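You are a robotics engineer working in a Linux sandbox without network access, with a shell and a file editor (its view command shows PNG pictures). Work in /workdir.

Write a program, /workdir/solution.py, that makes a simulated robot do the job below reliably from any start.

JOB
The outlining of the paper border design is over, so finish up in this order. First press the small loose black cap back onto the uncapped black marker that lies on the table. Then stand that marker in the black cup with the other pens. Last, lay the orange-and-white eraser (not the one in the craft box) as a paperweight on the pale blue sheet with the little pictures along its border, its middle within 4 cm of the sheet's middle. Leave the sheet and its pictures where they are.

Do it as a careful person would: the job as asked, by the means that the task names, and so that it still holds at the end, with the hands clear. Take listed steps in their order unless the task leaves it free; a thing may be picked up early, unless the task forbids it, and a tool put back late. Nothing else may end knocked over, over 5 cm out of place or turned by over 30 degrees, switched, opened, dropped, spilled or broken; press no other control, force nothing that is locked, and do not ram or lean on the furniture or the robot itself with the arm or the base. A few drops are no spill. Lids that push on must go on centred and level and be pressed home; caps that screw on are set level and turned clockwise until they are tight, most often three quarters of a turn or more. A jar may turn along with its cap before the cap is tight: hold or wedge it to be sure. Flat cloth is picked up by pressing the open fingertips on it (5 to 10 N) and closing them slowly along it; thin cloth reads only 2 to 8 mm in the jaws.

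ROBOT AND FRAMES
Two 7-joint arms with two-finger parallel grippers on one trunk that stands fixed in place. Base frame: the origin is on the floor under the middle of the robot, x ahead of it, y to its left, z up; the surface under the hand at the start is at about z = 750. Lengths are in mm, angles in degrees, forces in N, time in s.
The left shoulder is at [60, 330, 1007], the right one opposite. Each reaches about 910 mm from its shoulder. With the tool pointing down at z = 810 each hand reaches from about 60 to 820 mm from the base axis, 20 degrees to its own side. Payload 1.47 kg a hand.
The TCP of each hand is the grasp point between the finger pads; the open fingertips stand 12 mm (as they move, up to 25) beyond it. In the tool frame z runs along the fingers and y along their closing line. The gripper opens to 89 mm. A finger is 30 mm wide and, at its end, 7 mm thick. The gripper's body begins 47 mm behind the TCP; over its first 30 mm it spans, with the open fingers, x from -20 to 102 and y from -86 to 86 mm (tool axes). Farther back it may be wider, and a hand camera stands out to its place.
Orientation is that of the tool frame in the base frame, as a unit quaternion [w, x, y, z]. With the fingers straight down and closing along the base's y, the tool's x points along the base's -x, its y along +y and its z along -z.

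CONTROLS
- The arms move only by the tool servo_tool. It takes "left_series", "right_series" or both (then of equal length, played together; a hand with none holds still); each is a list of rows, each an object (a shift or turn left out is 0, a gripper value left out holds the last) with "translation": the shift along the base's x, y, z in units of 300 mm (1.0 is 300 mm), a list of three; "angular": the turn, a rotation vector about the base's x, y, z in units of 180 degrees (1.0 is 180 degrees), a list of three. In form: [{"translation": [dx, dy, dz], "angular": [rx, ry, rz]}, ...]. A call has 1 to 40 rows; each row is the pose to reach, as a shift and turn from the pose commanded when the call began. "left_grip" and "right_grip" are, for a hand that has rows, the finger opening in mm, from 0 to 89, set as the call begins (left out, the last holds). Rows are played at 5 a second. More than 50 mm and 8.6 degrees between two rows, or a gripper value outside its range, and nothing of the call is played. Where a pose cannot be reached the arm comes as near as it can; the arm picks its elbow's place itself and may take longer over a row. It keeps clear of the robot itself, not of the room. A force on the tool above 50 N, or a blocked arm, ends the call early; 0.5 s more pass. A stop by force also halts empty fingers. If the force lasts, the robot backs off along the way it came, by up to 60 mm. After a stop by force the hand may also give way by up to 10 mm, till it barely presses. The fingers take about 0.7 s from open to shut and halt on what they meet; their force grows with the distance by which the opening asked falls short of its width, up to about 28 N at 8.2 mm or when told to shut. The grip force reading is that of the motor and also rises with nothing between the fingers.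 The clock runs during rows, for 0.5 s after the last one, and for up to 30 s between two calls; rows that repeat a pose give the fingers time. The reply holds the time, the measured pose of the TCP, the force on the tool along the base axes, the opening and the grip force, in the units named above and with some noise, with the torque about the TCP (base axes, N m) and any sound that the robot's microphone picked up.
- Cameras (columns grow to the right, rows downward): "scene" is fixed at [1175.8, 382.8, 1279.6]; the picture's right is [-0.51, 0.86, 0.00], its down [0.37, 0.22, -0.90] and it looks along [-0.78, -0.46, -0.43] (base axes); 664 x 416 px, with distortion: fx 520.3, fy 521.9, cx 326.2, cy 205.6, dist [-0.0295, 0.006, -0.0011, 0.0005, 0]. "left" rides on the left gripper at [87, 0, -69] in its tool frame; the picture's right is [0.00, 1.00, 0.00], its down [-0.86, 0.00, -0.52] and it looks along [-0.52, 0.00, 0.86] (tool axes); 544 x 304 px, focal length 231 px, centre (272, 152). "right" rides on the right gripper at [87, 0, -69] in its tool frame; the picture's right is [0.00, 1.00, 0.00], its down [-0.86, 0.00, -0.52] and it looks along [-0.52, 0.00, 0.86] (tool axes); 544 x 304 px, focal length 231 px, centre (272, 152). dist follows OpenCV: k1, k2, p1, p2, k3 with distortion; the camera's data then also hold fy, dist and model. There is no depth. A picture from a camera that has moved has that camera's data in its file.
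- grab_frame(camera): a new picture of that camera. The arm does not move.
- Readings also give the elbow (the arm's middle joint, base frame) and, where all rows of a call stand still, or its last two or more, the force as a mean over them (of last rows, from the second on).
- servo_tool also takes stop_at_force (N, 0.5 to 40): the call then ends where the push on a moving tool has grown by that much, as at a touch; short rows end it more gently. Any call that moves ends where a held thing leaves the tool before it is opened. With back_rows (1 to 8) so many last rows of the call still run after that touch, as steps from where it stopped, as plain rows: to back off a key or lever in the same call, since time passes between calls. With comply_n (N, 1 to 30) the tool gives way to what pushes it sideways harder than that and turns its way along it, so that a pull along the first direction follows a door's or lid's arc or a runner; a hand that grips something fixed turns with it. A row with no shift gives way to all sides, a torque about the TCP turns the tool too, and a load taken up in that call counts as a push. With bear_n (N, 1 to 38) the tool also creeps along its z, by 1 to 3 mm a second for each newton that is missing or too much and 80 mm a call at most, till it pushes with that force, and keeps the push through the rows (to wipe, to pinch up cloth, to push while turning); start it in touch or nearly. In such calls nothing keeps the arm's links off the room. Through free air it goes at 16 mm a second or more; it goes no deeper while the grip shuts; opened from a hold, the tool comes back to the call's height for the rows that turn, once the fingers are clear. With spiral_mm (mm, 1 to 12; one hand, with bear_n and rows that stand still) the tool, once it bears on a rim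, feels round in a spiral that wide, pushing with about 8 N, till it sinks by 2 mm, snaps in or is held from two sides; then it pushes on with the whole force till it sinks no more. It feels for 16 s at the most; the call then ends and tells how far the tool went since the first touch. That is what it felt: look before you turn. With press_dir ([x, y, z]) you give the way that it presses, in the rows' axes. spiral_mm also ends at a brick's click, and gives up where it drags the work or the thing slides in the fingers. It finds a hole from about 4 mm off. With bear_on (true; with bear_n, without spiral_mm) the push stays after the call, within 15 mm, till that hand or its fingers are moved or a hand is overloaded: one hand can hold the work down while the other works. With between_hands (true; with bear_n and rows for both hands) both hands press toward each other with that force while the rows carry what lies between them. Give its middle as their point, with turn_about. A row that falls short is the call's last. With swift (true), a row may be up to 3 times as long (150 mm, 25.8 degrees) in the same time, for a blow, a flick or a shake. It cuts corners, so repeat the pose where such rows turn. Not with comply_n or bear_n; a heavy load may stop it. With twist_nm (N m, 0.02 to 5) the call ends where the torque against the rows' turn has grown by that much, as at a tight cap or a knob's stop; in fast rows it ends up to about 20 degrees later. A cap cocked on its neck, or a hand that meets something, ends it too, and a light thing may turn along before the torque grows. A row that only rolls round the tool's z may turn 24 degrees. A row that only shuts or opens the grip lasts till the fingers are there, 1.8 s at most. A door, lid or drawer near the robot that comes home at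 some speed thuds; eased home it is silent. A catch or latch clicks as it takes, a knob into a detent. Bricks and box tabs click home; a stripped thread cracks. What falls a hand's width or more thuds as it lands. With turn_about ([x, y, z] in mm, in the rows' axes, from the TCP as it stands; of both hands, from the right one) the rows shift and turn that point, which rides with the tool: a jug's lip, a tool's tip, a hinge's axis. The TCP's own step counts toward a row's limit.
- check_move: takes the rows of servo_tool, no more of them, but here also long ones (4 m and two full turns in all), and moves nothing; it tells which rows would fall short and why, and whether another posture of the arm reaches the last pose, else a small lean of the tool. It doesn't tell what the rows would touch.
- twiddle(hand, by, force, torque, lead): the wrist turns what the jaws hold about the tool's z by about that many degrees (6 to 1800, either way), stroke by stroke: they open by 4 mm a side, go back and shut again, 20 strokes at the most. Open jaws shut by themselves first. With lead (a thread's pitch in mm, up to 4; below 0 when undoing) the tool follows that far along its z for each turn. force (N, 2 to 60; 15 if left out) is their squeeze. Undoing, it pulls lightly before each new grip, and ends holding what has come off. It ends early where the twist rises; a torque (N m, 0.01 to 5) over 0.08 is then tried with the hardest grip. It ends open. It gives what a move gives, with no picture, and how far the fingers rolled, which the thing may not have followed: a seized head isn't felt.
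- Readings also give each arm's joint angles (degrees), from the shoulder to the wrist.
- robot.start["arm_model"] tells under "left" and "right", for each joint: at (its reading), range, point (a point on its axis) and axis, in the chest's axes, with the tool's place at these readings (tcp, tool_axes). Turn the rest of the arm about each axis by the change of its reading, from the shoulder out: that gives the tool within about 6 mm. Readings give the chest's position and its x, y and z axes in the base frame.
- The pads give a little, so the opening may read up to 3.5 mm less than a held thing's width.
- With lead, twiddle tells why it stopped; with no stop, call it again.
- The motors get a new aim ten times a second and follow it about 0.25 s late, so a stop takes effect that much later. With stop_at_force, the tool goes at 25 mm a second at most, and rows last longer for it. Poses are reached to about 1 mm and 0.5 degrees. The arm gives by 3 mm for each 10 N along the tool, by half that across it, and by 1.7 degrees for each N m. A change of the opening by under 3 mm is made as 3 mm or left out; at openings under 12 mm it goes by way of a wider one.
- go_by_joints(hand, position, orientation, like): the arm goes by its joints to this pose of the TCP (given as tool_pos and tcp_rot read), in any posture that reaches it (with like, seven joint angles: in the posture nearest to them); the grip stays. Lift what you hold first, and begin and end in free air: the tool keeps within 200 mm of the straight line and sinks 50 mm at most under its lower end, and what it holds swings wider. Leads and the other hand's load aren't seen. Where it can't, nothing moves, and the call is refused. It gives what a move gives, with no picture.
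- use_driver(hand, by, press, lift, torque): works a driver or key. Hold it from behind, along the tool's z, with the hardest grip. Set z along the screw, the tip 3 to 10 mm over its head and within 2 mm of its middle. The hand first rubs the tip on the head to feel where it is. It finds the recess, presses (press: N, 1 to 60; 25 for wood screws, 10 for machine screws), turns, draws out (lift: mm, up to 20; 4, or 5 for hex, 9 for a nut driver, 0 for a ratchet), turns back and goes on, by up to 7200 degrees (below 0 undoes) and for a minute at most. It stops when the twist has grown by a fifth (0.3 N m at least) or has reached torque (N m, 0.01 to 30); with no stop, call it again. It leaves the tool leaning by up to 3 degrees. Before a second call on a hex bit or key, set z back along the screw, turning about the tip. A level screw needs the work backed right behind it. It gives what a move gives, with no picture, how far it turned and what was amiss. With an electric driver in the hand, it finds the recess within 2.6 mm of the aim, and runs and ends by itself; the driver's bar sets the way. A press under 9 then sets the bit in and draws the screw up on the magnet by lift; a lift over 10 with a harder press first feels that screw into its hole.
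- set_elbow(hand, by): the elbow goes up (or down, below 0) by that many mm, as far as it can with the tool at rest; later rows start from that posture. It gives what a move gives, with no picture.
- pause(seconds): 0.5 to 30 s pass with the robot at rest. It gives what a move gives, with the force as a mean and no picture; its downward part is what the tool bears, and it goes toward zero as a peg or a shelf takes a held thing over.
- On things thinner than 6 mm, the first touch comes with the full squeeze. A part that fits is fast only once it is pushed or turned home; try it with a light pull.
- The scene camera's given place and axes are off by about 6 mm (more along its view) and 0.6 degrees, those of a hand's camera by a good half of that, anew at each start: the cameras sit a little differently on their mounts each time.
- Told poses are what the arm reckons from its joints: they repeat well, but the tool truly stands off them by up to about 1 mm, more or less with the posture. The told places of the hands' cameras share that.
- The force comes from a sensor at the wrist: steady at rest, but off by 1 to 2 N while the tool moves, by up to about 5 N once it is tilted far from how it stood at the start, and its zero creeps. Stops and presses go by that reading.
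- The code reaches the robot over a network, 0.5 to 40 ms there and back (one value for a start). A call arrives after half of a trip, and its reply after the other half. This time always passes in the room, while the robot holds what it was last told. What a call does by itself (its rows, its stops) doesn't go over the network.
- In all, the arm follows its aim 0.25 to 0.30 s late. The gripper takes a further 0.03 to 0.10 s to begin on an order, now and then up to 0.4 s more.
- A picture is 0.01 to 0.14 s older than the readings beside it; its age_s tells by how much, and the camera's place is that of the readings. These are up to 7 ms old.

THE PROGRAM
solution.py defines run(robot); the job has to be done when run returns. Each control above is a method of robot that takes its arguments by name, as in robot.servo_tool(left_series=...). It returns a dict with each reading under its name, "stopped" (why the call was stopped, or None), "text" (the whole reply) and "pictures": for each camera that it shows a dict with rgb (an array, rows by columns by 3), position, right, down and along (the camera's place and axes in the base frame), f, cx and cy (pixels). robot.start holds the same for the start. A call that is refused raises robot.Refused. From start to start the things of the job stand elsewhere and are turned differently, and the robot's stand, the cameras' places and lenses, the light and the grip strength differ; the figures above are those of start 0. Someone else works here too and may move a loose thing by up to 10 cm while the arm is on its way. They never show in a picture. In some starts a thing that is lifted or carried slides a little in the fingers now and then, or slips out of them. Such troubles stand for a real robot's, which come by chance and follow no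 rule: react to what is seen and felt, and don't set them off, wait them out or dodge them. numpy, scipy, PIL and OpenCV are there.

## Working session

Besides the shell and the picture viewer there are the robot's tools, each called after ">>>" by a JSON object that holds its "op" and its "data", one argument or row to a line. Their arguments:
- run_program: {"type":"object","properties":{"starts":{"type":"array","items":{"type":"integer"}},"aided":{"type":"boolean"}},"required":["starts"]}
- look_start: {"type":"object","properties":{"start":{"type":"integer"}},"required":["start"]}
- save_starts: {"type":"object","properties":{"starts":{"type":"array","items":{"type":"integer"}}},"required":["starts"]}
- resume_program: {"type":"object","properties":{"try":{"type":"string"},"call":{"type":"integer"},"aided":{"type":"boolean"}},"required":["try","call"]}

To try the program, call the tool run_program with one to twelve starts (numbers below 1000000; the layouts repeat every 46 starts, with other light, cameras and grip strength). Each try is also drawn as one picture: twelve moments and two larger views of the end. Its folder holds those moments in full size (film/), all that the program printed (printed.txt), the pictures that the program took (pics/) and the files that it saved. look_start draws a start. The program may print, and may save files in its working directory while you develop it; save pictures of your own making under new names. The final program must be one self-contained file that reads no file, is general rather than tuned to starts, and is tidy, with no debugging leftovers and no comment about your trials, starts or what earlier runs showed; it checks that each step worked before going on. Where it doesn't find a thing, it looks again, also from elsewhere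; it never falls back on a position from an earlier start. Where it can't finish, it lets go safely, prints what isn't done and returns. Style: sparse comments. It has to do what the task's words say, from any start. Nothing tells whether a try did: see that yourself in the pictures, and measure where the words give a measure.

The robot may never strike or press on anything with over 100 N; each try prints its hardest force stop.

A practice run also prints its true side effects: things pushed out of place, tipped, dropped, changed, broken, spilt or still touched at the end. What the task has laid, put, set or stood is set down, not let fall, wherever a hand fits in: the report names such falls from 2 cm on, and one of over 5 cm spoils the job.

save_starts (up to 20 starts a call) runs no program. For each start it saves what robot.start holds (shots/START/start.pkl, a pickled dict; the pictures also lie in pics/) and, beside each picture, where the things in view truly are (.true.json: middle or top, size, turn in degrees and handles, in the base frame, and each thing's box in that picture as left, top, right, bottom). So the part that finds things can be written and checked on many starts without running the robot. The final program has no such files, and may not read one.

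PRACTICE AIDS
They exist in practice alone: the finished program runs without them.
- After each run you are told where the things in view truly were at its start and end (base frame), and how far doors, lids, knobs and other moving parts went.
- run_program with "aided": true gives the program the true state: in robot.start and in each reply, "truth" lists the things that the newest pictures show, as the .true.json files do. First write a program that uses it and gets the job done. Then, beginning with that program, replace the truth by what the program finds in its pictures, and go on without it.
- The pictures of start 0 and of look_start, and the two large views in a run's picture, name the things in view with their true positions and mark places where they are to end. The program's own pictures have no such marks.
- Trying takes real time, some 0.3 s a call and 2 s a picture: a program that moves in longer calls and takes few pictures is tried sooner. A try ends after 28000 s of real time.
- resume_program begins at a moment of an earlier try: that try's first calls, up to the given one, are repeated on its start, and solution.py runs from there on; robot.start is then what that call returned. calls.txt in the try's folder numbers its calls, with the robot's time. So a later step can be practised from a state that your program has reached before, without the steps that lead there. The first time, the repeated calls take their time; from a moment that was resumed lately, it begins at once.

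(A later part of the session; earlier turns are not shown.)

>>> {"op": "run_program", "data": {
  "starts": [35,36,37,38,40,41]
}}

```text
start 35: the program ran to its end; ended at 183 s after 127 calls; force stops 0; side effects: none; picture: runs/035_start35/film.png
truly, at the start (base frame, mm): permanent marker middle [387.0, 230.0, 756.0], turned 90.0 degrees; pen cup middle [609.0, 81.0, 796.0], turned -69.0 degrees; eraser middle [423.0, -136.0, 756.0], turned 111.0 degrees; border sheet middle [787.0, -106.0, 750.0], its own corners [[904.0, -238.0, 750.0], [886.0, 41.0, 750.0], [670.0, 26.0, 750.0], [688.0, -252.0, 750.0]], 100% lying open; paint marker cap middle [592.0, 86.0, 864.0], turned -34.0 degrees; whiteboard marker cap middle [604.0, 98.0, 871.0], turned -130.0 degrees; permanent marker cap middle [400.0, 50.0, 767.0], turned 90.0 degrees; felt pen cap middle [627.0, 117.0, 886.0], turned 161.0 degrees; felt pen cap middle [643.0, 105.0, 894.0], turned 110.0 degrees; highlighter cap middle [599.0, 68.0, 848.0], turned 81.0 degrees; felt pen cap middle [650.0, 88.0, 888.0], turned 61.0 degrees; ballpoint pen cap middle [637.0, 53.0, 876.0], turned -31.0 degrees; gel pen cap middle [647.0, 67.0, 882.0], turned 13.0 degrees; pencil middle [620.0, 48.0, 840.0], turned -79.0 degrees; paint marker middle [592.0, 86.0, 815.0], turned -34.0 degrees; whiteboard marker middle [604.0, 98.0, 818.0], turned -130.0 degrees
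truly, at the end (base frame, mm): permanent marker middle [614.0, 79.0, 821.0], turned 35.0 degrees; pen cup middle [609.0, 81.0, 796.0], turned -69.0 degrees; eraser middle [786.0, -105.0, 756.0], turned 15.0 degrees; border sheet middle [787.0, -106.0, 750.0], its own corners [[904.0, -238.0, 750.0], [885.0, 41.0, 750.0], [670.0, 26.0, 750.0], [688.0, -252.0, 750.0]], 100% lying open; rubber roller middle [534.0, 384.0, 762.0], turned 98.0 degrees; felt pen cap middle [628.0, 117.0, 886.0], turned 161.0 degrees; whiteboard marker cap middle [604.0, 98.0, 871.0], turned -131.0 degrees; lamp cut-out middle [626.0, 224.0, 750.0], its own corners [[636.0, 197.0, 750.0], [639.0, 229.0, 750.0], [608.0, 236.0, 750.0], [621.0, 200.0, 750.0]], 100% lying open; felt pen cap middle [643.0, 105.0, 894.0], turned 110.0 degrees; paint marker cap middle [592.0, 86.0, 864.0], turned -35.0 degrees; permanent marker cap middle [614.0, 79.0, 877.0], turned 76.0 degrees; felt pen cap middle [650.0, 87.0, 888.0], turned 61.0 degrees; felt pen middle [623.0, 109.0, 826.0], turned 161.0 degrees; whiteboard marker middle [604.0, 98.0, 818.0], turned -131.0 degrees; highlighter cap middle [599.0, 68.0, 848.0], turned 81.0 degrees; paint marker middle [592.0, 86.0, 815.0], turned -35.0 degrees
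truly, parts that move: roller drum turns from 0 (shut) to 360 (open) degrees: 0.6 at the start, 0.6 to 0.6 on the way, 0.6 at the end; box latch turns from 0 (shut) to 128 (open) degrees: 128 at the start, 128 to 128 on the way, 128 at the end; binder clip jaw turns from 0 (shut) to 35 (open) degrees: -0 at the start, -0 to -0 on the way, -0 at the end; binder clip jaw turns from 0 (shut) to 35 (open) degrees: -0 at the start, -0 to -0 on the way, -0 at the end
Done.
cpu 18 calls 127

start 36: the program ran to its end; ended at 197 s after 135 calls; force stops 0; side effects: none; picture: runs/035_start36/film.png
truly, at the start (base frame, mm): permanent marker middle [437.0, 180.0, 756.0], turned 90.0 degrees; pen cup middle [618.0, -121.0, 796.0], turned -127.0 degrees; eraser middle [662.0, 30.0, 756.0], turned -120.0 degrees; border sheet middle [837.0, -156.0, 750.0], its own corners [[954.0, -288.0, 750.0], [936.0, -9.0, 750.0], [720.0, -24.0, 750.0], [738.0, -302.0, 750.0]], 100% lying open; ballpoint pen cap middle [609.0, -160.0, 876.0], turned -89.0 degrees; gel pen cap middle [626.0, -160.0, 882.0], turned -45.0 degrees; paint marker cap middle [613.0, -104.0, 864.0], turned -92.0 degrees; felt pen cap middle [645.0, -152.0, 888.0], turned 3.0 degrees; highlighter cap middle [602.0, -119.0, 848.0], turned 23.0 degrees; whiteboard marker cap middle [630.0, -108.0, 871.0], turned 172.0 degrees; felt pen cap middle [656.0, -137.0, 894.0], turned 52.0 degrees; pencil middle [596.0, -148.0, 840.0], turned -137.0 degrees; felt pen cap middle [658.0, -118.0, 886.0], turned 103.0 degrees; permanent marker cap middle [450.0, 0.0, 767.0], turned 90.0 degrees; ballpoint pen middle [611.0, -152.0, 821.0], turned -89.0 degrees; gel pen middle [624.0, -152.0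, 824.0], turned -45.0 degrees
truly, at the end (base frame, mm): permanent marker middle [619.0, -126.0, 821.0], turned 17.0 degrees; pen cup middle [618.0, -121.0, 796.0], turned -127.0 degrees; eraser middle [828.0, -157.0, 756.0], turned -60.0 degrees; border sheet middle [838.0, -157.0, 750.0], its own corners [[955.0, -289.0, 750.0], [936.0, -10.0, 750.0], [721.0, -25.0, 750.0], [739.0, -303.0, 750.0]], 100% lying open; roller drum middle [575.0, 400.0, 766.0], turned to 0.6 degrees (shut 0.0, open 360.0); rubber roller middle [584.0, 334.0, 762.0], turned 98.0 degrees; ballpoint pen cap middle [609.0, -160.0, 876.0], turned -89.0 degrees; gel pen cap middle [626.0, -160.0, 882.0], turned -45.0 degrees; felt pen cap middle [645.0, -152.0, 888.0], turned 3.0 degrees; pencil middle [596.0, -148.0, 840.0], turned -137.0 degrees; permanent marker cap middle [619.0, -126.0, 877.0], turned 73.0 degrees; felt pen cap middle [656.0, -137.0, 894.0], turned 52.0 degrees; highlighter cap middle [602.0, -119.0, 848.0], turned 23.0 degrees; ballpoint pen middle [611.0, -152.0, 821.0], turned -89.0 degrees; gel pen middle [624.0, -152.0, 824.0], turned -45.0 degrees; paint marker cap middle [613.0, -104.0, 864.0], turned -92.0 degrees
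truly, parts that move: roller drum turns from 0 (shut) to 360 (open) degrees: 0.6 at the start, 0.6 to 0.6 on the way, 0.6 at the end; binder clip jaw turns from 0 (shut) to 35 (open) degrees: -0 at the start, -0 to -0 on the way, -0 at the end; binder clip jaw turns from 0 (shut) to 35 (open) degrees: -0 at the start, -0 to -0 on the way, -0 at the end; binder clip jaw turns from 0 (shut) to 35 (open) degrees: -0 at the start, -0 to -0 on the way, -0 at the end; binder clip jaw turns from 0 (shut) to 35 (open) degrees: -0 at the start, -0 to -0 on the way, -0 at the end; box latch turns from 0 (shut) to 128 (open) degrees: 128 at the start, 128 to 128 on the way, 128 at the end; binder clip jaw turns from 0 (shut) to 35 (open) degrees: -0 at the start, -0 to -0 on the way, -0 at the end
Trying again: the fingers did not get round the marker.
Done.
cpu 19 calls 135

start 37: the program ran to its end; ended at 211 s after 154 calls; force stops 0; side effects: none; picture: runs/035_start37/film.png
truly, at the start (base frame, mm): permanent marker middle [387.0, 280.0, 756.0], turned 90.0 degrees; pen cup middle [573.0, 99.0, 796.0], turned -86.0 degrees; eraser middle [507.0, -19.0, 756.0], turned -149.0 degrees; border sheet middle [787.0, -55.0, 750.0], its own corners [[904.0, -187.0, 750.0], [885.0, 91.0, 750.0], [670.0, 77.0, 750.0], [689.0, -202.0, 750.0]], 100% lying open; ballpoint pen cap middle [591.0, 64.0, 876.0], turned -49.0 degrees; gel pen cap middle [605.0, 75.0, 882.0], turned -4.0 degrees; paint marker cap middle [558.0, 109.0, 864.0], turned -52.0 degrees; highlighter cap middle [559.0, 90.0, 848.0], turned 63.0 degrees; whiteboard marker cap middle [573.0, 117.0, 871.0], turned -148.0 degrees; felt pen cap middle [614.0, 93.0, 888.0], turned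 43.0 degrees; pencil middle [574.0, 65.0, 840.0], turned -97.0 degrees; felt pen cap middle [613.0, 112.0, 894.0], turned 92.0 degrees; felt pen cap middle [601.0, 128.0, 886.0], turned 143.0 degrees; permanent marker cap middle [400.0, 100.0, 767.0], turned 90.0 degrees; ballpoint pen middle [587.0, 71.0, 821.0], turned -49.0 degrees; highlighter middle [559.0, 90.0, 807.0], turned 63.0 degrees
truly, at the end (base frame, mm): permanent marker middle [578.0, 97.0, 821.0], turned 40.0 degrees; pen cup middle [573.0, 99.0, 796.0], turned -86.0 degrees; eraser middle [787.0, -56.0, 756.0], turned -165.0 degrees; border sheet middle [787.0, -53.0, 750.0], its own corners [[904.0, -185.0, 750.0], [884.0, 94.0, 750.0], [669.0, 78.0, 750.0], [689.0, -200.0, 750.0]], 100% lying open; rubber roller middle [534.0, 434.0, 762.0], turned 98.0 degrees; roller drum middle [525.0, 500.0, 766.0], turned to 0.6 degrees (shut 0.0, open 360.0); envelope cut-out middle [635.0, 355.0, 750.0], its own corners [[648.0, 327.0, 750.0], [655.0, 379.0, 751.0], [622.0, 384.0, 751.0], [615.0, 331.0, 750.0]], 100% lying open; felt pen cap middle [602.0, 128.0, 886.0], turned 143.0 degrees; camera cut-out middle [634.0, 465.0, 750.0], its own corners [[642.0, 444.0, 750.0], [651.0, 481.0, 751.0], [629.0, 486.0, 751.0], [620.0, 449.0, 750.0]], 100% lying open; whiteboard marker cap middle [573.0, 117.0, 871.0], turned -148.0 degrees; plant cut-out middle [649.0, 415.0, 750.0], its own corners [[670.0, 416.0, 750.0], [666.0, 427.0, 750.0], [633.0, 424.0, 751.0], [641.0, 398.0, 750.0]], 100% lying open; paint marker cap middle [558.0, 109.0, 864.0], turned -52.0 degrees; lamp cut-out middle [626.0, 275.0, 750.0], its own corners [[635.0, 248.0, 750.0], [638.0, 279.0, 750.0], [608.0, 286.0, 750.0], [621.0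, 250.0, 750.0]], 100% lying open; felt pen cap middle [613.0, 112.0, 894.0], turned 92.0 degrees; permanent marker cap middle [578.0, 97.0, 877.0], turned 81.0 degrees; highlighter cap middle [559.0, 90.0, 848.0], turned 63.0 degrees
truly, parts that move: roller drum turns from 0 (shut) to 360 (open) degrees: 0.6 at the start, 0.6 to 0.6 on the way, 0.6 at the end; box latch turns from 0 (shut) to 128 (open) degrees: 128 at the start, 128 to 128 on the way, 128 at the end; binder clip jaw turns from 0 (shut) to 35 (open) degrees: -0 at the start, -0 to -0 on the way, -0 at the end; binder clip jaw turns from 0 (shut) to 35 (open) degrees: -0 at the start, -0 to -0 on the way, -0 at the end; binder clip jaw turns from 0 (shut) to 35 (open) degrees: -0 at the start, -0 to -0 on the way, -0 at the end; binder clip jaw turns from 0 (shut) to 35 (open) degrees: -0 at the start, -0 to -0 on the way, -0 at the end; binder clip jaw turns from 0 (shut) to 35 (open) degrees: -0 at the start, -0 to -0 on the way, -0 at the end
Done.
cpu 20 calls 154

start 38: the program ran to its end; ended at 204 s after 147 calls; force stops 0; side effects: none; picture: runs/035_start38/film.png
truly, at the start (base frame, mm): permanent marker middle [437.0, 230.0, 756.0], turned 90.0 degrees; pen cup middle [596.0, 18.0, 796.0], turned -137.0 degrees; eraser middle [590.0, -143.0, 756.0], turned 83.0 degrees; border sheet middle [837.0, -105.0, 750.0], its own corners [[954.0, -237.0, 750.0], [935.0, 41.0, 750.0], [720.0, 27.0, 750.0], [739.0, -252.0, 750.0]], 100% lying open; ballpoint pen cap middle [580.0, -18.0, 876.0], turned -99.0 degrees; gel pen cap middle [597.0, -22.0, 882.0], turned -55.0 degrees; paint marker cap middle [594.0, 36.0, 864.0], turned -102.0 degrees; permanent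 marker cap middle [450.0, 50.0, 767.0], turned 90.0 degrees; highlighter cap middle [580.0, 23.0, 848.0], turned 13.0 degrees; whiteboard marker cap middle [610.0, 29.0, 871.0], turned 162.0 degrees; felt pen cap middle [617.0, -17.0, 888.0], turned -7.0 degrees; felt pen cap middle [631.0, -5.0, 894.0], turned 42.0 degrees; felt pen cap middle [636.0, 15.0, 886.0], turned 93.0 degrees; pencil middle [570.0, -4.0, 840.0], turned -147.0 degrees; paint marker middle [594.0, 36.0, 815.0], turned -102.0 degrees; whiteboard marker middle [610.0, 29.0, 818.0], turned 162.0 degrees
truly, at the end (base frame, mm): permanent marker middle [599.0, 14.0, 821.0], turned 36.0 degrees; pen cup middle [596.0, 18.0, 796.0], turned -137.0 degrees; eraser middle [837.0, -103.0, 756.0], turned 15.0 degrees; border sheet middle [837.0, -105.0, 750.0], its own corners [[954.0, -237.0, 750.0], [936.0, 41.0, 750.0], [720.0, 27.0, 750.0], [739.0, -252.0, 750.0]], 100% lying open; roller drum middle [575.0, 450.0, 766.0], turned to 0.6 degrees (shut 0.0, open 360.0); rubber roller middle [584.0, 384.0, 762.0], turned 98.0 degrees; lined note slip middle [575.0, 605.0, 750.0], its own corners [[607.0, 539.0, 750.0], [618.0, 665.0, 750.0], [542.0, 672.0, 750.0], [531.0, 545.0, 750.0]], 100% lying open; camera cut-out middle [684.0, 415.0, 750.0], its own corners [[692.0, 394.0, 750.0], [701.0, 431.0, 751.0], [679.0, 436.0, 751.0], [670.0, 399.0, 750.0]], 100% lying open; envelope cut-out middle [685.0, 305.0, 750.0], its own corners [[698.0, 277.0, 750.0], [705.0, 329.0, 751.0], [672.0, 334.0, 751.0], [665.0, 281.0, 750.0]], 100% lying open; plant cut-out middle [699.0, 365.0, 750.0], its own corners [[720.0, 366.0, 750.0], [716.0, 377.0, 750.0], [683.0, 374.0, 751.0], [691.0, 348.0, 750.0]],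 100% lying open; paper burnisher middle [665.0, 550.0, 753.0], turned 102.0 degrees; lamp cut-out middle [676.0, 225.0, 750.0], its own corners [[686.0, 198.0, 750.0], [688.0, 229.0, 750.0], [658.0, 236.0, 750.0], [671.0, 200.0, 750.0]], 100% lying open; clock cut-out middle [751.0, 427.0, 750.0], its own corners [[761.0, 410.0, 750.0], [769.0, 432.0, 751.0], [741.0, 443.0, 751.0], [734.0, 418.0, 750.0]], 100% lying open; paint marker cap middle [594.0, 36.0, 864.0], turned -102.0 degrees; shoe cut-out middle [765.0, 371.0, 750.0], its own corners [[780.0, 359.0, 750.0], [763.0, 395.0, 751.0], [753.0, 362.0, 750.0], [761.0, 349.0, 750.0]], 100% lying open; ballpoint pen cap middle [580.0, -18.0, 876.0], turned -99.0 degrees
truly, parts that move: roller drum turns from 0 (shut) to 360 (open) degrees: 0.6 at the start, 0.6 to 0.6 on the way, 0.6 at the end; box latch turns from 0 (shut) to 128 (open) degrees: 128 at the start, 128 to 128 on the way, 128 at the end; binder clip jaw turns from 0 (shut) to 35 (open) degrees: -0 at the start, -0 to -0 on the way, -0 at the end; binder clip jaw turns from 0 (shut) to 35 (open) degrees: -0 at the start, -0 to -0 on the way, -0 at the end; binder clip jaw turns from 0 (shut) to 35 (open) degrees: -0 at the start, -0 to -0 on the way, -0 at the end
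Done.
cpu 16 calls 147

start 40: the program ran to its end; ended at 179 s after 125 calls; force stops 0; side effects: none; picture: runs/035_start40/film.png
truly, at the start (base frame, mm): permanent marker middle [387.0, 230.0, 756.0], turned 90.0 degrees; pen cup middle [571.0, 126.0, 796.0], turned 126.0 degrees; eraser middle [360.0, -139.0, 756.0], turned -101.0 degrees; border sheet middle [787.0, -106.0, 750.0], its own corners [[904.0, -238.0, 750.0], [886.0, 41.0, 750.0], [670.0, 26.0, 750.0], [688.0, -252.0, 750.0]], 100% lying open; gel pen cap middle [531.0, 130.0, 882.0], turned -152.0 degrees; ballpoint pen cap middle [537.0, 146.0, 876.0], turned 163.0 degrees; felt pen cap middle [533.0, 110.0, 888.0], turned -105.0 degrees; felt pen cap middle [544.0, 94.0, 894.0], turned -56.0 degrees; felt pen cap middle [562.0, 87.0, 886.0], turned -5.0 degrees; pencil middle [552.0, 155.0, 840.0], turned 115.0 degrees; whiteboard marker cap middle [580.0, 111.0, 871.0], turned 64.0 degrees; highlighter cap middle [578.0, 141.0, 848.0], turned -85.0 degrees; paint marker cap middle [589.0, 125.0, 864.0], turned 160.0 degrees; gel pen middle [539.0, 129.0, 824.0], turned -152.0 degrees; ballpoint pen middle [544.0, 143.0, 821.0], turned 163.0 degrees; felt pen middle [541.0, 113.0, 827.0], turned -105.0 degrees
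truly, at the end (base frame, mm): permanent marker middle [566.0, 124.0, 821.0], turned 40.0 degrees; pen cup middle [571.0, 126.0, 796.0], turned 126.0 degrees; eraser middle [787.0, -109.0, 756.0], turned -165.0 degrees; border sheet middle [787.0, -106.0, 750.0], its own corners [[904.0, -238.0, 750.0], [886.0, 41.0, 750.0], [670.0, 26.0, 750.0], [688.0, -252.0, 750.0]], 100% lying open; roller drum middle [525.0, 450.0, 766.0], turned to 0.6 degrees (shut 0.0, open 360.0); rubber roller middle [534.0, 384.0, 762.0], turned 98.0 degrees; ballpoint pen cap middle [537.0, 146.0, 876.0], turned 163.0 degrees; gel pen cap middle [531.0, 130.0, 882.0], turned -152.0 degrees; pencil middle [552.0, 155.0, 840.0], turned 115.0 degrees; felt pen cap middle [533.0, 110.0, 888.0], turned -105.0 degrees; permanent marker cap middle [567.0, 124.0, 877.0], turned 81.0 degrees; camera cut-out middle [634.0, 415.0, 750.0], its own corners [[642.0, 393.0, 750.0], [651.0, 430.0, 751.0], [629.0, 436.0, 751.0], [620.0, 399.0, 750.0]], 100% lying open; felt pen cap middle [544.0, 94.0, 894.0], turned -56.0 degrees; ballpoint pen middle [544.0, 143.0, 821.0], turned 163.0 degrees; paint marker cap middle [589.0, 125.0, 864.0], turned 160.0 degrees; plant cut-out middle [649.0, 365.0, 750.0], its own corners [[670.0, 366.0, 750.0], [666.0, 377.0, 750.0], [633.0, 373.0, 751.0], [641.0, 348.0, 750.0]], 100% lying open
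truly, parts that move: roller drum turns from 0 (shut) to 360 (open) degrees: 0.6 at the start, 0.6 to 0.6 on the way, 0.6 at the end; box latch turns from 0 (shut) to 128 (open) degrees: 128 at the start, 128 to 128 on the way, 128 at the end; binder clip jaw turns from 0 (shut) to 35 (open) degrees: -0 at the start, -0 to -0 on the way, -0 at the end; binder clip jaw turns from 0 (shut) to 35 (open) degrees: -0 at the start, -0 to -0 on the way, -0 at the end; binder clip jaw turns from 0 (shut) to 35 (open) degrees: -0 at the start, -0 to -0 on the way, -0 at the end
Done.
cpu 18 calls 125

start 41: the program ran to its end; ended at 214 s after 143 calls; force stops 0; side effects: none; picture: runs/035_start41/film.png
truly, at the start (base frame, mm): permanent marker middle [387.0, 180.0, 756.0], turned 90.0 degrees; pen cup middle [555.0, 10.0, 796.0], turned 100.0 degrees; eraser middle [459.0, 64.0, 756.0], turned 135.0 degrees; border sheet middle [787.0, -155.0, 750.0], its own corners [[904.0, -287.0, 750.0], [886.0, -9.0, 750.0], [670.0, -23.0, 750.0], [689.0, -302.0, 750.0]], 100% lying open; felt pen cap middle [517.0, -6.0, 894.0], turned -81.0 degrees; felt pen cap middle [530.0, -21.0, 886.0], turned -31.0 degrees; felt pen cap middle [514.0, 12.0, 888.0], turned -131.0 degrees; gel pen cap middle [521.0, 31.0, 882.0], turned -178.0 degrees; ballpoint pen cap middle [533.0, 43.0, 876.0], turned 137.0 degrees; whiteboard marker cap middle [557.0, -8.0, 871.0], turned 38.0 degrees; paint marker cap middle [571.0, 2.0, 864.0], turned 134.0 degrees; felt pen middle [536.0, -15.0, 826.0], turned -31.0 degrees; felt pen middle [525.0, -3.0, 830.0], turned -81.0 degrees; pencil middle [551.0, 44.0, 840.0], turned 89.0 degrees; felt pen middle [523.0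, 12.0, 827.0], turned -131.0 degrees; highlighter cap middle [568.0, 21.0, 848.0], turned -111.0 degrees
truly, at the end (base frame, mm): permanent marker middle [550.0, 11.0, 821.0], turned 45.0 degrees; pen cup middle [555.0, 10.0, 796.0], turned 100.0 degrees; eraser middle [789.0, -156.0, 756.0], turned -120.0 degrees; border sheet middle [787.0, -155.0, 750.0], its own corners [[904.0, -287.0, 750.0], [885.0, -9.0, 750.0], [670.0, -24.0, 750.0], [689.0, -302.0, 750.0]], 100% lying open; rubber roller middle [534.0, 334.0, 762.0], turned 98.0 degrees; ballpoint pen cap middle [533.0, 43.0, 876.0], turned 137.0 degrees; gel pen cap middle [521.0, 31.0, 882.0], turned -178.0 degrees; lamp cut-out middle [626.0, 175.0, 750.0], its own corners [[636.0, 148.0, 750.0], [638.0, 179.0, 750.0], [608.0, 186.0, 750.0], [621.0, 150.0, 750.0]], 100% lying open; felt pen cap middle [530.0, -21.0, 886.0], turned -31.0 degrees; backpack cut-out middle [723.0, -287.0, 751.0], its own corners [[754.0, -298.0, 750.0], [734.0, -271.0, 751.0], [699.0, -275.0, 751.0], [695.0, -302.0, 751.0]], 100% lying open; felt pen cap middle [514.0, 12.0, 888.0], turned -131.0 degrees; pencil middle [551.0, 44.0, 840.0], turned 89.0 degrees; felt pen cap middle [517.0, -6.0, 894.0], turned -81.0 degrees; whiteboard marker cap middle [564.0, -24.0, 871.0], turned 38.0 degrees; permanent marker cap middle [550.0, 11.0, 877.0], turned 107.0 degrees; ballpoint pen middle [538.0, 37.0, 821.0], turned 137.0 degrees
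truly, parts that move: roller drum turns from 0 (shut) to 360 (open) degrees: 0.6 at the start, 0.6 to 0.6 on the way, 0.6 at the end; box latch turns from 0 (shut) to 128 (open) degrees: 128 at the start, 128 to 128 on the way, 128 at the end; binder clip jaw turns from 0 (shut) to 35 (open) degrees: -0 at the start, -0 to -0 on the way, -0 at the end; binder clip jaw turns from 0 (shut) to 35 (open) degrees: -0 at the start, -0 to -0 on the way, -0 at the end; binder clip jaw turns from 0 (shut) to 35 (open) degrees: -0 at the start, -0 to -0 on the way, -0 at the end
Done.
cpu 20 calls 143
```

View /workdir/runs/035_start41/film.png

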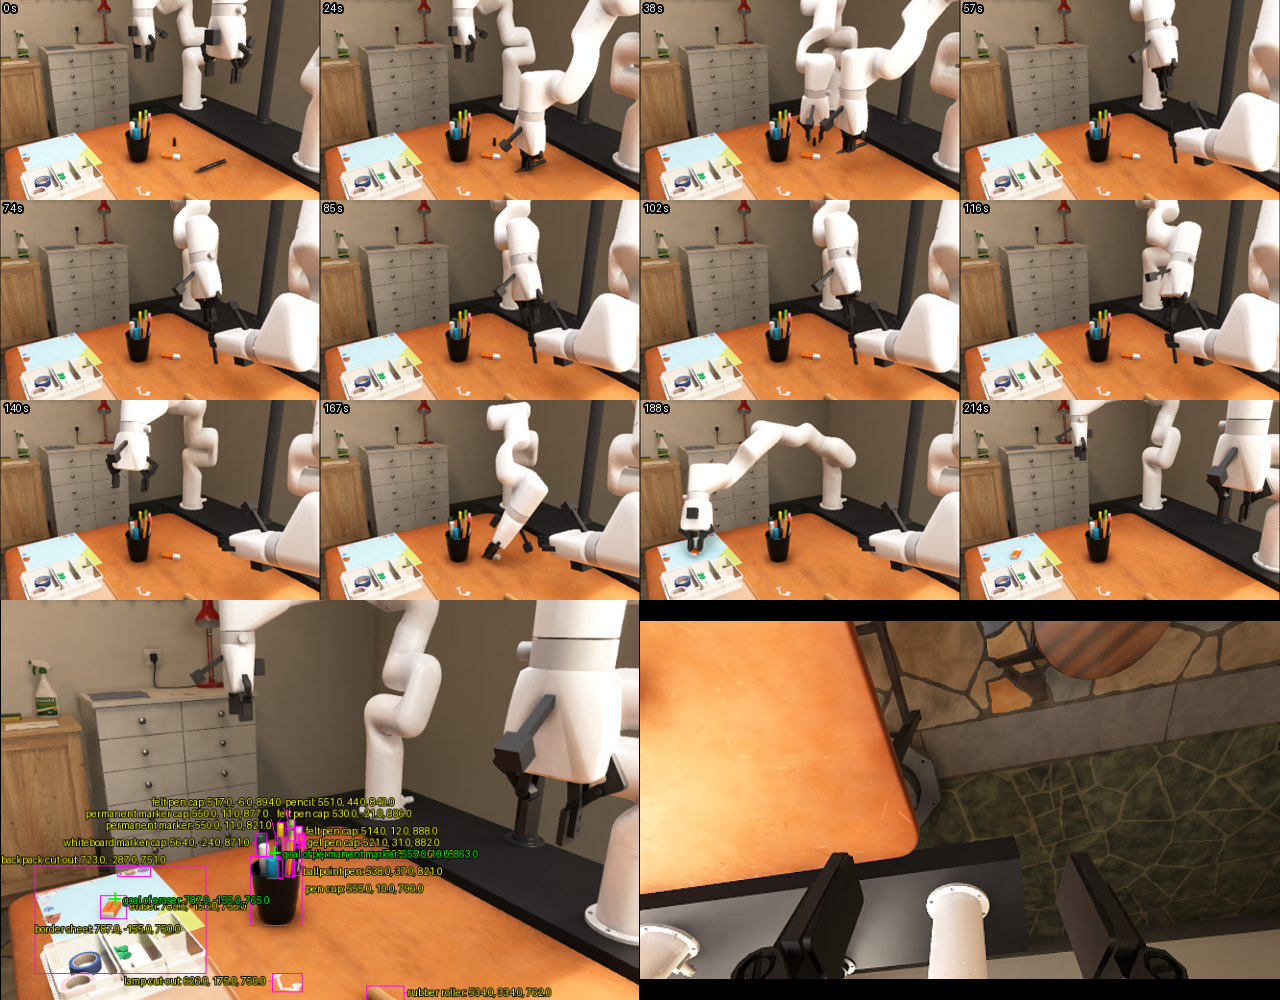

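>>> {"op": "run_program", "data": {
  "starts": [42,43,45,54,70,47]
}}

```text
start 42: the program ran to its end; ended at 395 s after 272 calls; force stops 0; side effects: none; picture: runs/036_start42/film.png
truly, at the start (base frame, mm): permanent marker middle [387.0, 230.0, 756.0], turned 90.0 degrees; pen cup middle [577.0, 58.0, 796.0], turned -147.0 degrees; eraser middle [582.0, -74.0, 756.0], turned 86.0 degrees; border sheet middle [787.0, -106.0, 750.0], its own corners [[904.0, -238.0, 750.0], [886.0, 41.0, 750.0], [670.0, 26.0, 750.0], [688.0, -252.0, 750.0]], 100% lying open; ballpoint pen cap middle [555.0, 25.0, 876.0], turned -110.0 degrees; paint marker cap middle [579.0, 76.0, 864.0], turned -113.0 degrees; gel pen cap middle [571.0, 18.0, 882.0], turned -65.0 degrees; highlighter cap middle [562.0, 66.0, 848.0], turned 2.0 degrees; whiteboard marker cap middle [593.0, 66.0, 871.0], turned 151.0 degrees; felt pen cap middle [591.0, 19.0, 888.0], turned -18.0 degrees; felt pen cap middle [607.0, 29.0, 894.0], turned 31.0 degrees; pencil middle [547.0, 41.0, 840.0], turned -158.0 degrees; permanent marker cap middle [400.0, 50.0, 767.0], turned 90.0 degrees; felt pen cap middle [616.0, 47.0, 886.0], turned 82.0 degrees; highlighter middle [562.0, 66.0, 807.0], turned 2.0 degrees; paint marker middle [579.0, 76.0, 815.0], turned -113.0 degrees
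truly, at the end (base frame, mm): permanent marker middle [580.0, 51.0, 821.0], turned -76.0 degrees; pen cup middle [577.0, 58.0, 796.0], turned -147.0 degrees; eraser middle [788.0, -109.0, 756.0], turned 60.0 degrees; border sheet middle [786.0, -106.0, 750.0], its own corners [[903.0, -238.0, 750.0], [885.0, 41.0, 750.0], [669.0, 26.0, 750.0], [688.0, -252.0, 750.0]], 100% lying open; roller drum middle [525.0, 450.0, 766.0], turned to 0.6 degrees (shut 0.0, open 360.0); rubber roller middle [534.0, 384.0, 762.0], turned 98.0 degrees; camera cut-out middle [634.0, 415.0, 750.0], its own corners [[642.0, 393.0, 750.0], [651.0, 430.0, 751.0], [629.0, 436.0, 751.0], [620.0, 399.0, 750.0]], 100% lying open; plant cut-out middle [649.0, 365.0, 750.0], its own corners [[670.0, 366.0, 750.0], [666.0, 377.0, 750.0], [633.0, 373.0, 751.0], [641.0, 348.0, 750.0]], 100% lying open; envelope cut-out middle [635.0, 304.0, 750.0], its own corners [[648.0, 277.0, 750.0], [655.0, 328.0, 751.0], [622.0, 333.0, 751.0], [615.0, 281.0, 750.0]], 100% lying open; lined note slip middle [525.0, 605.0, 750.0], its own corners [[557.0, 538.0, 750.0], [568.0, 665.0, 750.0], [493.0, 672.0, 750.0], [482.0, 545.0, 750.0]], 100% lying open; paper burnisher middle [615.0, 550.0, 753.0], turned 102.0 degrees; lamp cut-out middle [626.0, 224.0, 750.0], its own corners [[636.0, 197.0, 750.0], [639.0, 229.0, 750.0], [608.0, 236.0, 750.0], [621.0, 200.0, 750.0]], 100% lying open; clock cut-out middle [701.0, 427.0, 750.0], its own corners [[712.0, 410.0, 750.0], [719.0, 431.0, 751.0], [691.0, 442.0, 751.0], [685.0, 417.0, 750.0]], 100% lying open; paint marker cap middle [579.0, 76.0, 864.0], turned -113.0 degrees; shoe cut-out middle [715.0, 371.0, 750.0], its own corners [[730.0, 358.0, 750.0], [713.0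, 395.0, 751.0], [703.0, 361.0, 750.0], [711.0, 349.0, 750.0]], 100% lying open; highlighter cap middle [562.0, 66.0, 848.0], turned 2.0 degrees
truly, parts that move: roller drum turns from 0 (shut) to 360 (open) degrees: 0.6 at the start, 0.6 to 0.6 on the way, 0.6 at the end; box latch turns from 0 (shut) to 128 (open) degrees: 128 at the start, 128 to 128 on the way, 128 at the end; binder clip jaw turns from 0 (shut) to 35 (open) degrees: -0 at the start, -0 to -0 on the way, -0 at the end; binder clip jaw turns from 0 (shut) to 35 (open) degrees: -0 at the start, -0 to -0 on the way, -0 at the end; binder clip jaw turns from 0 (shut) to 35 (open) degrees: -0 at the start, -0 to -0 on the way, -0 at the end
Trying again: the marker slipped out of the fingers.
Trying again: the marker slipped out of the fingers.
Trying again: the cap slipped out of the fingers.
Trying again: the cap slipped out of the fingers.
Trying again: the marker has shifted too far in the fingers.
Trying again: the marker slipped out of the fingers.
Done.
cpu 35 calls 272

start 43: the program ran to its end; ended at 178 s after 131 calls; force stops 0; side effects: none; picture: runs/036_start43/film.png
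truly, at the start (base frame, mm): permanent marker middle [387.0, 230.0, 756.0], turned 90.0 degrees; pen cup middle [634.0, 100.0, 796.0], turned 64.0 degrees; eraser middle [504.0, -94.0, 756.0], turned -161.0 degrees; border sheet middle [787.0, -105.0, 750.0], its own corners [[904.0, -237.0, 750.0], [885.0, 41.0, 750.0], [670.0, 27.0, 750.0], [689.0, -252.0, 750.0]], 100% lying open; felt pen cap middle [593.0, 109.0, 894.0], turned -117.0 degrees; felt pen cap middle [595.0, 89.0, 886.0], turned -66.0 degrees; permanent marker cap middle [400.0, 50.0, 767.0], turned 90.0 degrees; felt pen cap middle [601.0, 125.0, 888.0], turned -166.0 degrees; gel pen cap middle [618.0, 137.0, 882.0], turned 146.0 degrees; whiteboard marker cap middle [625.0, 85.0, 871.0], turned 3.0 degrees; ballpoint pen cap middle [635.0, 140.0, 876.0], turned 102.0 degrees; paint marker cap middle [642.0, 84.0, 864.0], turned 99.0 degrees; felt pen middle [604.0, 91.0, 826.0], turned -66.0 degrees; felt pen middle [602.0, 107.0, 830.0], turned -117.0 degrees; highlighter cap middle [650.0, 101.0, 848.0], turned -146.0 degrees; whiteboard marker middle [625.0, 85.0, 818.0], turned 3.0 degrees
truly, at the end (base frame, mm): permanent marker middle [632.0, 105.0, 821.0], turned 53.0 degrees; pen cup middle [634.0, 100.0, 796.0], turned 64.0 degrees; eraser middle [787.0, -107.0, 756.0], turned -165.0 degrees; border sheet middle [787.0, -106.0, 750.0], its own corners [[905.0, -238.0, 750.0], [886.0, 40.0, 750.0], [670.0, 26.0, 750.0], [689.0, -253.0, 750.0]], 100% lying open; roller drum middle [525.0, 450.0, 766.0], turned to 0.6 degrees (shut 0.0, open 360.0); rubber roller middle [534.0, 384.0, 762.0], turned 98.0 degrees; camera cut-out middle [634.0, 415.0, 750.0], its own corners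 [[642.0, 394.0, 750.0], [651.0, 431.0, 751.0], [629.0, 436.0, 751.0], [620.0, 399.0, 750.0]], 100% lying open; felt pen cap middle [601.0, 126.0, 888.0], turned -166.0 degrees; gel pen cap middle [618.0, 137.0, 882.0], turned 146.0 degrees; plant cut-out middle [649.0, 365.0, 750.0], its own corners [[670.0, 366.0, 750.0], [666.0, 377.0, 750.0], [633.0, 374.0, 751.0], [641.0, 348.0, 750.0]], 100% lying open; envelope cut-out middle [635.0, 305.0, 750.0], its own corners [[648.0, 277.0, 750.0], [655.0, 329.0, 751.0], [622.0, 334.0, 751.0], [615.0, 281.0, 750.0]], 100% lying open; lined note slip middle [525.0, 605.0, 750.0], its own corners [[557.0, 539.0, 750.0], [568.0, 665.0, 750.0], [492.0, 672.0, 750.0], [481.0, 545.0, 750.0]], 100% lying open; felt pen cap middle [593.0, 109.0, 894.0], turned -117.0 degrees; paper burnisher middle [615.0, 550.0, 753.0], turned 102.0 degrees; ballpoint pen cap middle [635.0, 140.0, 876.0], turned 102.0 degrees; felt pen cap middle [595.0, 89.0, 886.0], turned -66.0 degrees
truly, parts that move: roller drum turns from 0 (shut) to 360 (open) degrees: 0.6 at the start, 0.6 to 0.6 on the way, 0.6 at the end; box latch turns from 0 (shut) to 128 (open) degrees: 128 at the start, 128 to 128 on the way, 128 at the end; binder clip jaw turns from 0 (shut) to 35 (open) degrees: -0 at the start, -0 to -0 on the way, -0 at the end; binder clip jaw turns from 0 (shut) to 35 (open) degrees: -0 at the start, -0 to -0 on the way, -0 at the end; binder clip jaw turns from 0 (shut) to 35 (open) degrees: -0 at the start, -0 to -0 on the way, -0 at the end
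Trying again: the fingers did not get round the marker.
Done.
cpu 17 calls 131

start 45: the program ran to its end; ended at 352 s after 229 calls; force stops 0; side effects: none; picture: runs/036_start45/film.png
truly, at the start (base frame, mm): permanent marker middle [387.0, 230.0, 756.0], turned 90.0 degrees; pen cup middle [569.0, 38.0, 796.0], turned 37.0 degrees; eraser middle [306.0, -74.0, 756.0], turned -152.0 degrees; border sheet middle [787.0, -105.0, 750.0], its own corners [[904.0, -237.0, 750.0], [885.0, 41.0, 750.0], [670.0, 27.0, 750.0], [689.0, -252.0, 750.0]], 100% lying open; felt pen cap middle [530.0, 46.0, 886.0], turned -93.0 degrees; whiteboard marker cap middle [554.0, 29.0, 871.0], turned -24.0 degrees; felt pen cap middle [537.0, 65.0, 894.0], turned -144.0 degrees; paint marker cap middle [569.0, 20.0, 864.0], turned 72.0 degrees; felt pen cap middle [552.0, 76.0, 888.0], turned 167.0 degrees; highlighter cap middle [584.0, 32.0, 848.0], turned -173.0 degrees; gel pen cap middle [572.0, 78.0, 882.0], turned 119.0 degrees; ballpoint pen cap middle [588.0, 73.0, 876.0], turned 75.0 degrees; felt pen middle [538.0, 44.0, 826.0], turned -93.0 degrees; whiteboard marker middle [554.0, 29.0, 818.0], turned -24.0 degrees; paint marker middle [569.0, 20.0, 815.0], turned 72.0 degrees; felt pen middle [544.0, 59.0, 830.0], turned -144.0 degrees
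truly, at the end (base frame, mm): permanent marker middle [568.0, 45.0, 821.0], turned -139.0 degrees; pen cup middle [569.0, 38.0, 796.0], turned 37.0 degrees; eraser middle [786.0, -105.0, 756.0], turned 106.0 degrees; border sheet middle [785.0, -99.0, 750.0], its own corners [[903.0, -231.0, 750.0], [883.0, 48.0, 750.0], [667.0, 32.0, 750.0], [687.0, -246.0, 750.0]], 100% lying open; roller drum middle [525.0, 450.0, 766.0], turned to 0.6 degrees (shut 0.0, open 360.0); rubber roller middle [534.0, 384.0, 762.0], turned 98.0 degrees; camera cut-out middle [634.0, 415.0, 750.0], its own corners [[642.0, 394.0, 750.0], [651.0, 431.0, 751.0], [629.0, 436.0, 751.0], [620.0, 399.0, 750.0]], 100% lying open; plant cut-out middle [649.0, 365.0, 750.0], its own corners [[670.0, 366.0, 750.0], [666.0, 377.0, 750.0], [633.0, 374.0, 751.0], [641.0, 348.0, 750.0]], 100% lying open; envelope cut-out middle [635.0, 305.0, 750.0], its own corners [[648.0, 277.0, 750.0], [655.0, 329.0, 751.0], [622.0, 334.0, 751.0], [615.0, 281.0, 750.0]], 100% lying open; lined note slip middle [525.0, 605.0, 750.0], its own corners [[557.0, 539.0, 750.0], [568.0, 665.0, 750.0], [492.0, 672.0, 750.0], [481.0, 545.0, 750.0]], 100% lying open; paper burnisher middle [615.0, 550.0, 753.0], turned 102.0 degrees; felt pen cap middle [552.0, 76.0, 888.0], turned 167.0 degrees; felt pen cap middle [537.0, 65.0, 894.0], turned -144.0 degrees; gel pen cap middle [572.0, 78.0, 882.0], turned 119.0 degrees; lamp cut-out middle [626.0, 225.0, 750.0], its own corners [[636.0, 198.0, 750.0], [638.0, 229.0, 750.0], [608.0, 236.0, 750.0], [621.0, 200.0, 750.0]], 100% lying open; clock cut-out middle [701.0, 427.0, 750.0], its own corners [[711.0, 410.0, 750.0], [719.0, 432.0, 751.0], [691.0, 443.0, 751.0], [684.0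, 418.0, 750.0]], 100% lying open
truly, parts that move: roller drum turns from 0 (shut) to 360 (open) degrees: 0.6 at the start, 0.6 to 0.6 on the way, 0.6 at the end; box latch turns from 0 (shut) to 128 (open) degrees: 128 at the start, 128 to 128 on the way, 128 at the end; binder clip jaw turns from 0 (shut) to 35 (open) degrees: -0 at the start, -0 to -0 on the way, -0 at the end; binder clip jaw turns from 0 (shut) to 35 (open) degrees: -0 at the start, -0 to -0 on the way, -0 at the end
Trying again: the fingers did not get round the marker.
Trying again: the cap slipped out of the fingers.
Trying again: the marker slipped out of the fingers.
Trying again: the marker slipped out of the fingers.
Trying again: the cap slipped out of the fingers.
Trying again: the cap had to be moved to a better place first.
Done.
cpu 41 calls 229

start 54: the program ran to its end; ended at 269 s after 179 calls; force stops 0; side effects: none; picture: runs/036_start54/film.png
truly, at the start (base frame, mm): permanent marker middle [387.0, 230.0, 756.0], turned 90.0 degrees; pen cup middle [567.0, 9.0, 796.0], turned 87.0 degrees; eraser middle [548.0, -222.0, 756.0], turned -11.0 degrees; border sheet middle [787.0, -106.0, 750.0], its own corners [[904.0, -238.0, 750.0], [886.0, 41.0, 750.0], [670.0, 26.0, 750.0], [688.0, -252.0, 750.0]], 100% lying open; gel pen cap middle [539.0, 37.0, 882.0], turned 168.0 degrees; felt pen cap middle [527.0, 20.0, 888.0], turned -144.0 degrees; ballpoint pen cap middle [553.0, 46.0, 876.0], turned 124.0 degrees; felt pen cap middle [526.0, 2.0, 894.0], turned -95.0 degrees; felt pen cap middle [535.0, -16.0, 886.0], turned -44.0 degrees; whiteboard marker cap middle [564.0, -9.0, 871.0], turned 25.0 degrees; pencil middle [571.0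, 43.0, 840.0], turned 76.0 degrees; paint marker cap middle [581.0, -3.0, 864.0], turned 121.0 degrees; highlighter cap middle [582.0, 16.0, 848.0], turned -124.0 degrees; gel pen middle [545.0, 31.0, 824.0], turned 168.0 degrees; felt pen middle [536.0, 18.0, 827.0], turned -144.0 degrees; ballpoint pen middle [556.0, 39.0, 821.0], turned 124.0 degrees
truly, at the end (base frame, mm): permanent marker middle [563.0, 13.0, 821.0], turned 35.0 degrees; pen cup middle [567.0, 9.0, 796.0], turned 86.0 degrees; eraser middle [788.0, -104.0, 756.0], turned 15.0 degrees; border sheet middle [787.0, -106.0, 750.0], its own corners [[904.0, -238.0, 750.0], [885.0, 41.0, 750.0], [670.0, 26.0, 750.0], [688.0, -252.0, 750.0]], 100% lying open; lamp cut-out middle [626.0, 224.0, 750.0], its own corners [[636.0, 197.0, 750.0], [639.0, 229.0, 750.0], [608.0, 236.0, 750.0], [621.0, 200.0, 750.0]], 100% lying open; ballpoint pen cap middle [553.0, 46.0, 876.0], turned 124.0 degrees; gel pen cap middle [538.0, 37.0, 882.0], turned 168.0 degrees; felt pen cap middle [527.0, 20.0, 888.0], turned -144.0 degrees; felt pen cap middle [535.0, -16.0, 886.0], turned -44.0 degrees; felt pen cap middle [526.0, 2.0, 894.0], turned -95.0 degrees; pencil middle [571.0, 43.0, 840.0], turned 76.0 degrees; backpack cut-out middle [722.0, -237.0, 751.0], its own corners [[753.0, -248.0, 750.0], [734.0, -221.0, 751.0], [699.0, -225.0, 751.0], [694.0, -252.0, 751.0]], 100% lying open; permanent marker cap middle [563.0, 13.0, 877.0], turned 101.0 degrees; ballpoint pen middle [556.0, 39.0, 821.0], turned 124.0 degrees; gel pen middle [545.0, 31.0, 824.0], turned 168.0 degrees; whiteboard marker cap middle [565.0, -9.0, 871.0], turned 25.0 degrees
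truly, parts that move: roller drum turns from 0 (shut) to 360 (open) degrees: 0.6 at the start, 0.6 to 0.6 on the way, 0.6 at the end; box latch turns from 0 (shut) to 128 (open) degrees: 128 at the start, 128 to 128 on the way, 128 at the end; binder clip jaw turns from 0 (shut) to 35 (open) degrees: -0 at the start, -0 to -0 on the way, -0 at the end; binder clip jaw turns from 0 (shut) to 35 (open) degrees: -0 at the start, -0 to -0 on the way, -0 at the end
Trying again: the cap slipped out of the fingers.
Trying again: the cap had to be moved to a better place first.
Trying again: the cap slipped out of the fingers.
Done.
cpu 25 calls 179

start 70: the program ran to its end; ended at 224 s after 163 calls; force stops 0; side effects: none; picture: runs/036_start70/film.png
truly, at the start (base frame, mm): permanent marker middle [387.0, 230.0, 756.0], turned 90.0 degrees; pen cup middle [617.0, 85.0, 796.0], turned -59.0 degrees; eraser middle [324.0, -175.0, 756.0], turned -23.0 degrees; border sheet middle [787.0, -105.0, 750.0], its own corners [[904.0, -237.0, 750.0], [885.0, 41.0, 750.0], [670.0, 27.0, 750.0], [689.0, -252.0, 750.0]], 100% lying open; paint marker cap middle [599.0, 87.0, 864.0], turned -25.0 degrees; whiteboard marker cap middle [609.0, 101.0, 871.0], turned -121.0 degrees; felt pen cap middle [629.0, 124.0, 886.0], turned 170.0 degrees; felt pen cap middle [647.0, 114.0, 894.0], turned 119.0 degrees; permanent marker cap middle [400.0, 50.0, 767.0], turned 90.0 degrees; highlighter cap middle [609.0, 71.0, 848.0], turned 90.0 degrees; felt pen cap middle [656.0, 98.0, 888.0], turned 70.0 degrees; gel pen cap middle [656.0, 78.0, 882.0], turned 23.0 degrees; ballpoint pen cap middle [649.0, 62.0, 876.0], turned -22.0 degrees; paint marker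 middle [599.0, 88.0, 815.0], turned -25.0 degrees; whiteboard marker middle [609.0, 101.0, 818.0], turned -121.0 degrees; pencil middle [633.0, 55.0, 840.0], turned -70.0 degrees
truly, at the end (base frame, mm): permanent marker middle [624.0, 85.0, 821.0], turned 78.0 degrees; pen cup middle [617.0, 85.0, 796.0], turned -59.0 degrees; eraser middle [789.0, -107.0, 756.0], turned 15.0 degrees; border sheet middle [787.0, -106.0, 750.0], its own corners [[904.0, -238.0, 750.0], [886.0, 41.0, 750.0], [670.0, 27.0, 750.0], [688.0, -252.0, 750.0]], 100% lying open; rubber roller middle [534.0, 384.0, 762.0], turned 98.0 degrees; felt pen cap middle [629.0, 124.0, 886.0], turned 170.0 degrees; whiteboard marker cap middle [609.0, 101.0, 871.0], turned -121.0 degrees; felt pen cap middle [647.0, 114.0, 894.0], turned 119.0 degrees; lamp cut-out middle [626.0, 225.0, 750.0], its own corners [[636.0, 198.0, 750.0], [638.0, 229.0, 750.0], [608.0, 236.0, 750.0], [621.0, 200.0, 750.0]], 100% lying open; paint marker cap middle [599.0, 88.0, 864.0], turned -25.0 degrees; permanent marker cap middle [624.0, 85.0, 877.0], turned 77.0 degrees; felt pen cap middle [656.0, 98.0, 888.0], turned 70.0 degrees; felt pen middle [626.0, 115.0, 826.0], turned 170.0 degrees; whiteboard marker middle [609.0, 101.0, 818.0], turned -121.0 degrees; highlighter cap middle [609.0, 71.0, 848.0], turned 90.0 degrees; felt pen middle [640.0, 108.0, 830.0], turned 119.0 degrees
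truly, parts that move: roller drum turns from 0 (shut) to 360 (open) degrees: 0.6 at the start, 0.6 to 0.6 on the way, 0.6 at the end; box latch turns from 0 (shut) to 128 (open) degrees: 128 at the start, 128 to 128 on the way, 128 at the end; binder clip jaw turns from 0 (shut) to 35 (open) degrees: -0 at the start, -0 to -0 on the way, -0 at the end; binder clip jaw turns from 0 (shut) to 35 (open) degrees: -0 at the start, -0 to -0 on the way, -0 at the end; binder clip jaw turns from 0 (shut) to 35 (open) degrees: -0 at the start, -0 to -0 on the way, -0 at the end; binder clip jaw turns from 0 (shut) to 35 (open) degrees: -0 at the start, -0 to -0 on the way, -0 at the end
Trying again: the marker slipped out of the fingers.
Trying again: the eraser slipped out of the fingers.
Done.
cpu 23 calls 163

start 47: the program ran to its end; ended at 238 s after 156 calls; force stops 0; side effects: none; picture: runs/036_start47/film.png
truly, at the start (base frame, mm): permanent marker middle [387.0, 280.0, 756.0], turned 90.0 degrees; pen cup middle [659.0, -108.0, 796.0], turned 166.0 degrees; eraser middle [509.0, 52.0, 756.0], turned 57.0 degrees; border sheet middle [787.0, -55.0, 750.0], its own corners [[904.0, -187.0, 750.0], [885.0, 91.0, 750.0], [670.0, 77.0, 750.0], [689.0, -202.0, 750.0]], 100% lying open; permanent marker cap middle [400.0, 100.0, 767.0], turned 90.0 degrees; ballpoint pen cap middle [619.0, -115.0, 876.0], turned -156.0 degrees; gel pen cap middle [626.0, -132.0, 882.0], turned -112.0 degrees; felt pen cap middle [642.0, -145.0, 888.0], turned -64.0 degrees; felt pen cap middle [655.0, -149.0, 894.0], turned -15.0 degrees; felt pen cap middle [665.0, -147.0, 886.0], turned 36.0 degrees; pencil middle [626.0, -98.0, 840.0], turned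 156.0 degrees; highlighter cap middle [654.0, -92.0, 848.0], turned -44.0 degrees; whiteboard marker cap middle [676.0, -113.0, 871.0], turned 105.0 degrees; paint marker cap middle [673.0, -96.0, 864.0], turned -159.0 degrees; rubber roller middle [534.0, 434.0, 762.0], turned 98.0 degrees; lamp cut-out middle [626.0, 275.0, 750.0], its own corners [[635.0, 248.0, 750.0], [638.0, 279.0, 750.0], [608.0, 286.0, 750.0], [621.0, 250.0, 750.0]], 100% lying open
truly, at the end (base frame, mm): pen cup middle [659.0, -108.0, 796.0], turned 166.0 degrees; eraser middle [785.0, -46.0, 756.0], turned -45.0 degrees; border sheet middle [787.0, -55.0, 750.0], its own corners [[904.0, -187.0, 750.0], [886.0, 91.0, 750.0], [670.0, 77.0, 750.0], [689.0, -202.0, 750.0]], 100% lying open; rubber roller middle [534.0, 434.0, 762.0], turned 98.0 degrees; felt pen cap middle [643.0, -145.0, 888.0], turned -64.0 degrees; lamp cut-out middle [626.0, 275.0, 750.0], its own corners [[635.0, 248.0, 750.0], [638.0, 279.0, 750.0], [608.0, 286.0, 750.0], [621.0, 250.0, 750.0]], 100% lying open; felt pen cap middle [655.0, -149.0, 894.0], turned -15.0 degrees; gel pen cap middle [626.0, -132.0, 882.0], turned -112.0 degrees; felt pen cap middle [666.0, -147.0, 886.0], turned 36.0 degrees; ballpoint pen cap middle [619.0, -115.0, 876.0], turned -156.0 degrees; permanent marker cap middle [652.0, -111.0, 877.0], turned 54.0 degrees; whiteboard marker cap middle [676.0, -113.0, 871.0], turned 105.0 degrees; pencil middle [626.0, -98.0, 840.0], turned 156.0 degrees; ballpoint pen middle [628.0, -113.0, 821.0], turned -156.0 degrees; highlighter cap middle [654.0, -92.0, 848.0], turned -44.0 degrees; paint marker cap middle [673.0, -96.0, 864.0], turned -159.0 degrees
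truly, parts that move: roller drum turns from 0 (shut) to 360 (open) degrees: 0.6 at the start, 0.6 to 0.6 on the way, 0.6 at the end; binder clip jaw turns from 0 (shut) to 35 (open) degrees: -0 at the start, -0 to -0 on the way, -0 at the end; binder clip jaw turns from 0 (shut) to 35 (open) degrees: -0 at the start, -0 to -0 on the way, -0 at the end; binder clip jaw turns from 0 (shut) to 35 (open) degrees: -0 at the start, -0 to -0 on the way, -0 at the end; box lid turns from 0 (shut) to 188 (open) degrees: 188 at the start, 188 to 188 on the way, 188 at the end; binder clip jaw turns from 0 (shut) to 35 (open) degrees: -0 at the start, -0 to -0 on the way, -0 at the end; box latch turns from 0 (shut) to 128 (open) degrees: 128 at the start, 128 to 128 on the way, 128 at the end
Trying again: the eraser slipped out of the fingers.
Done.
cpu 24 calls 156
```

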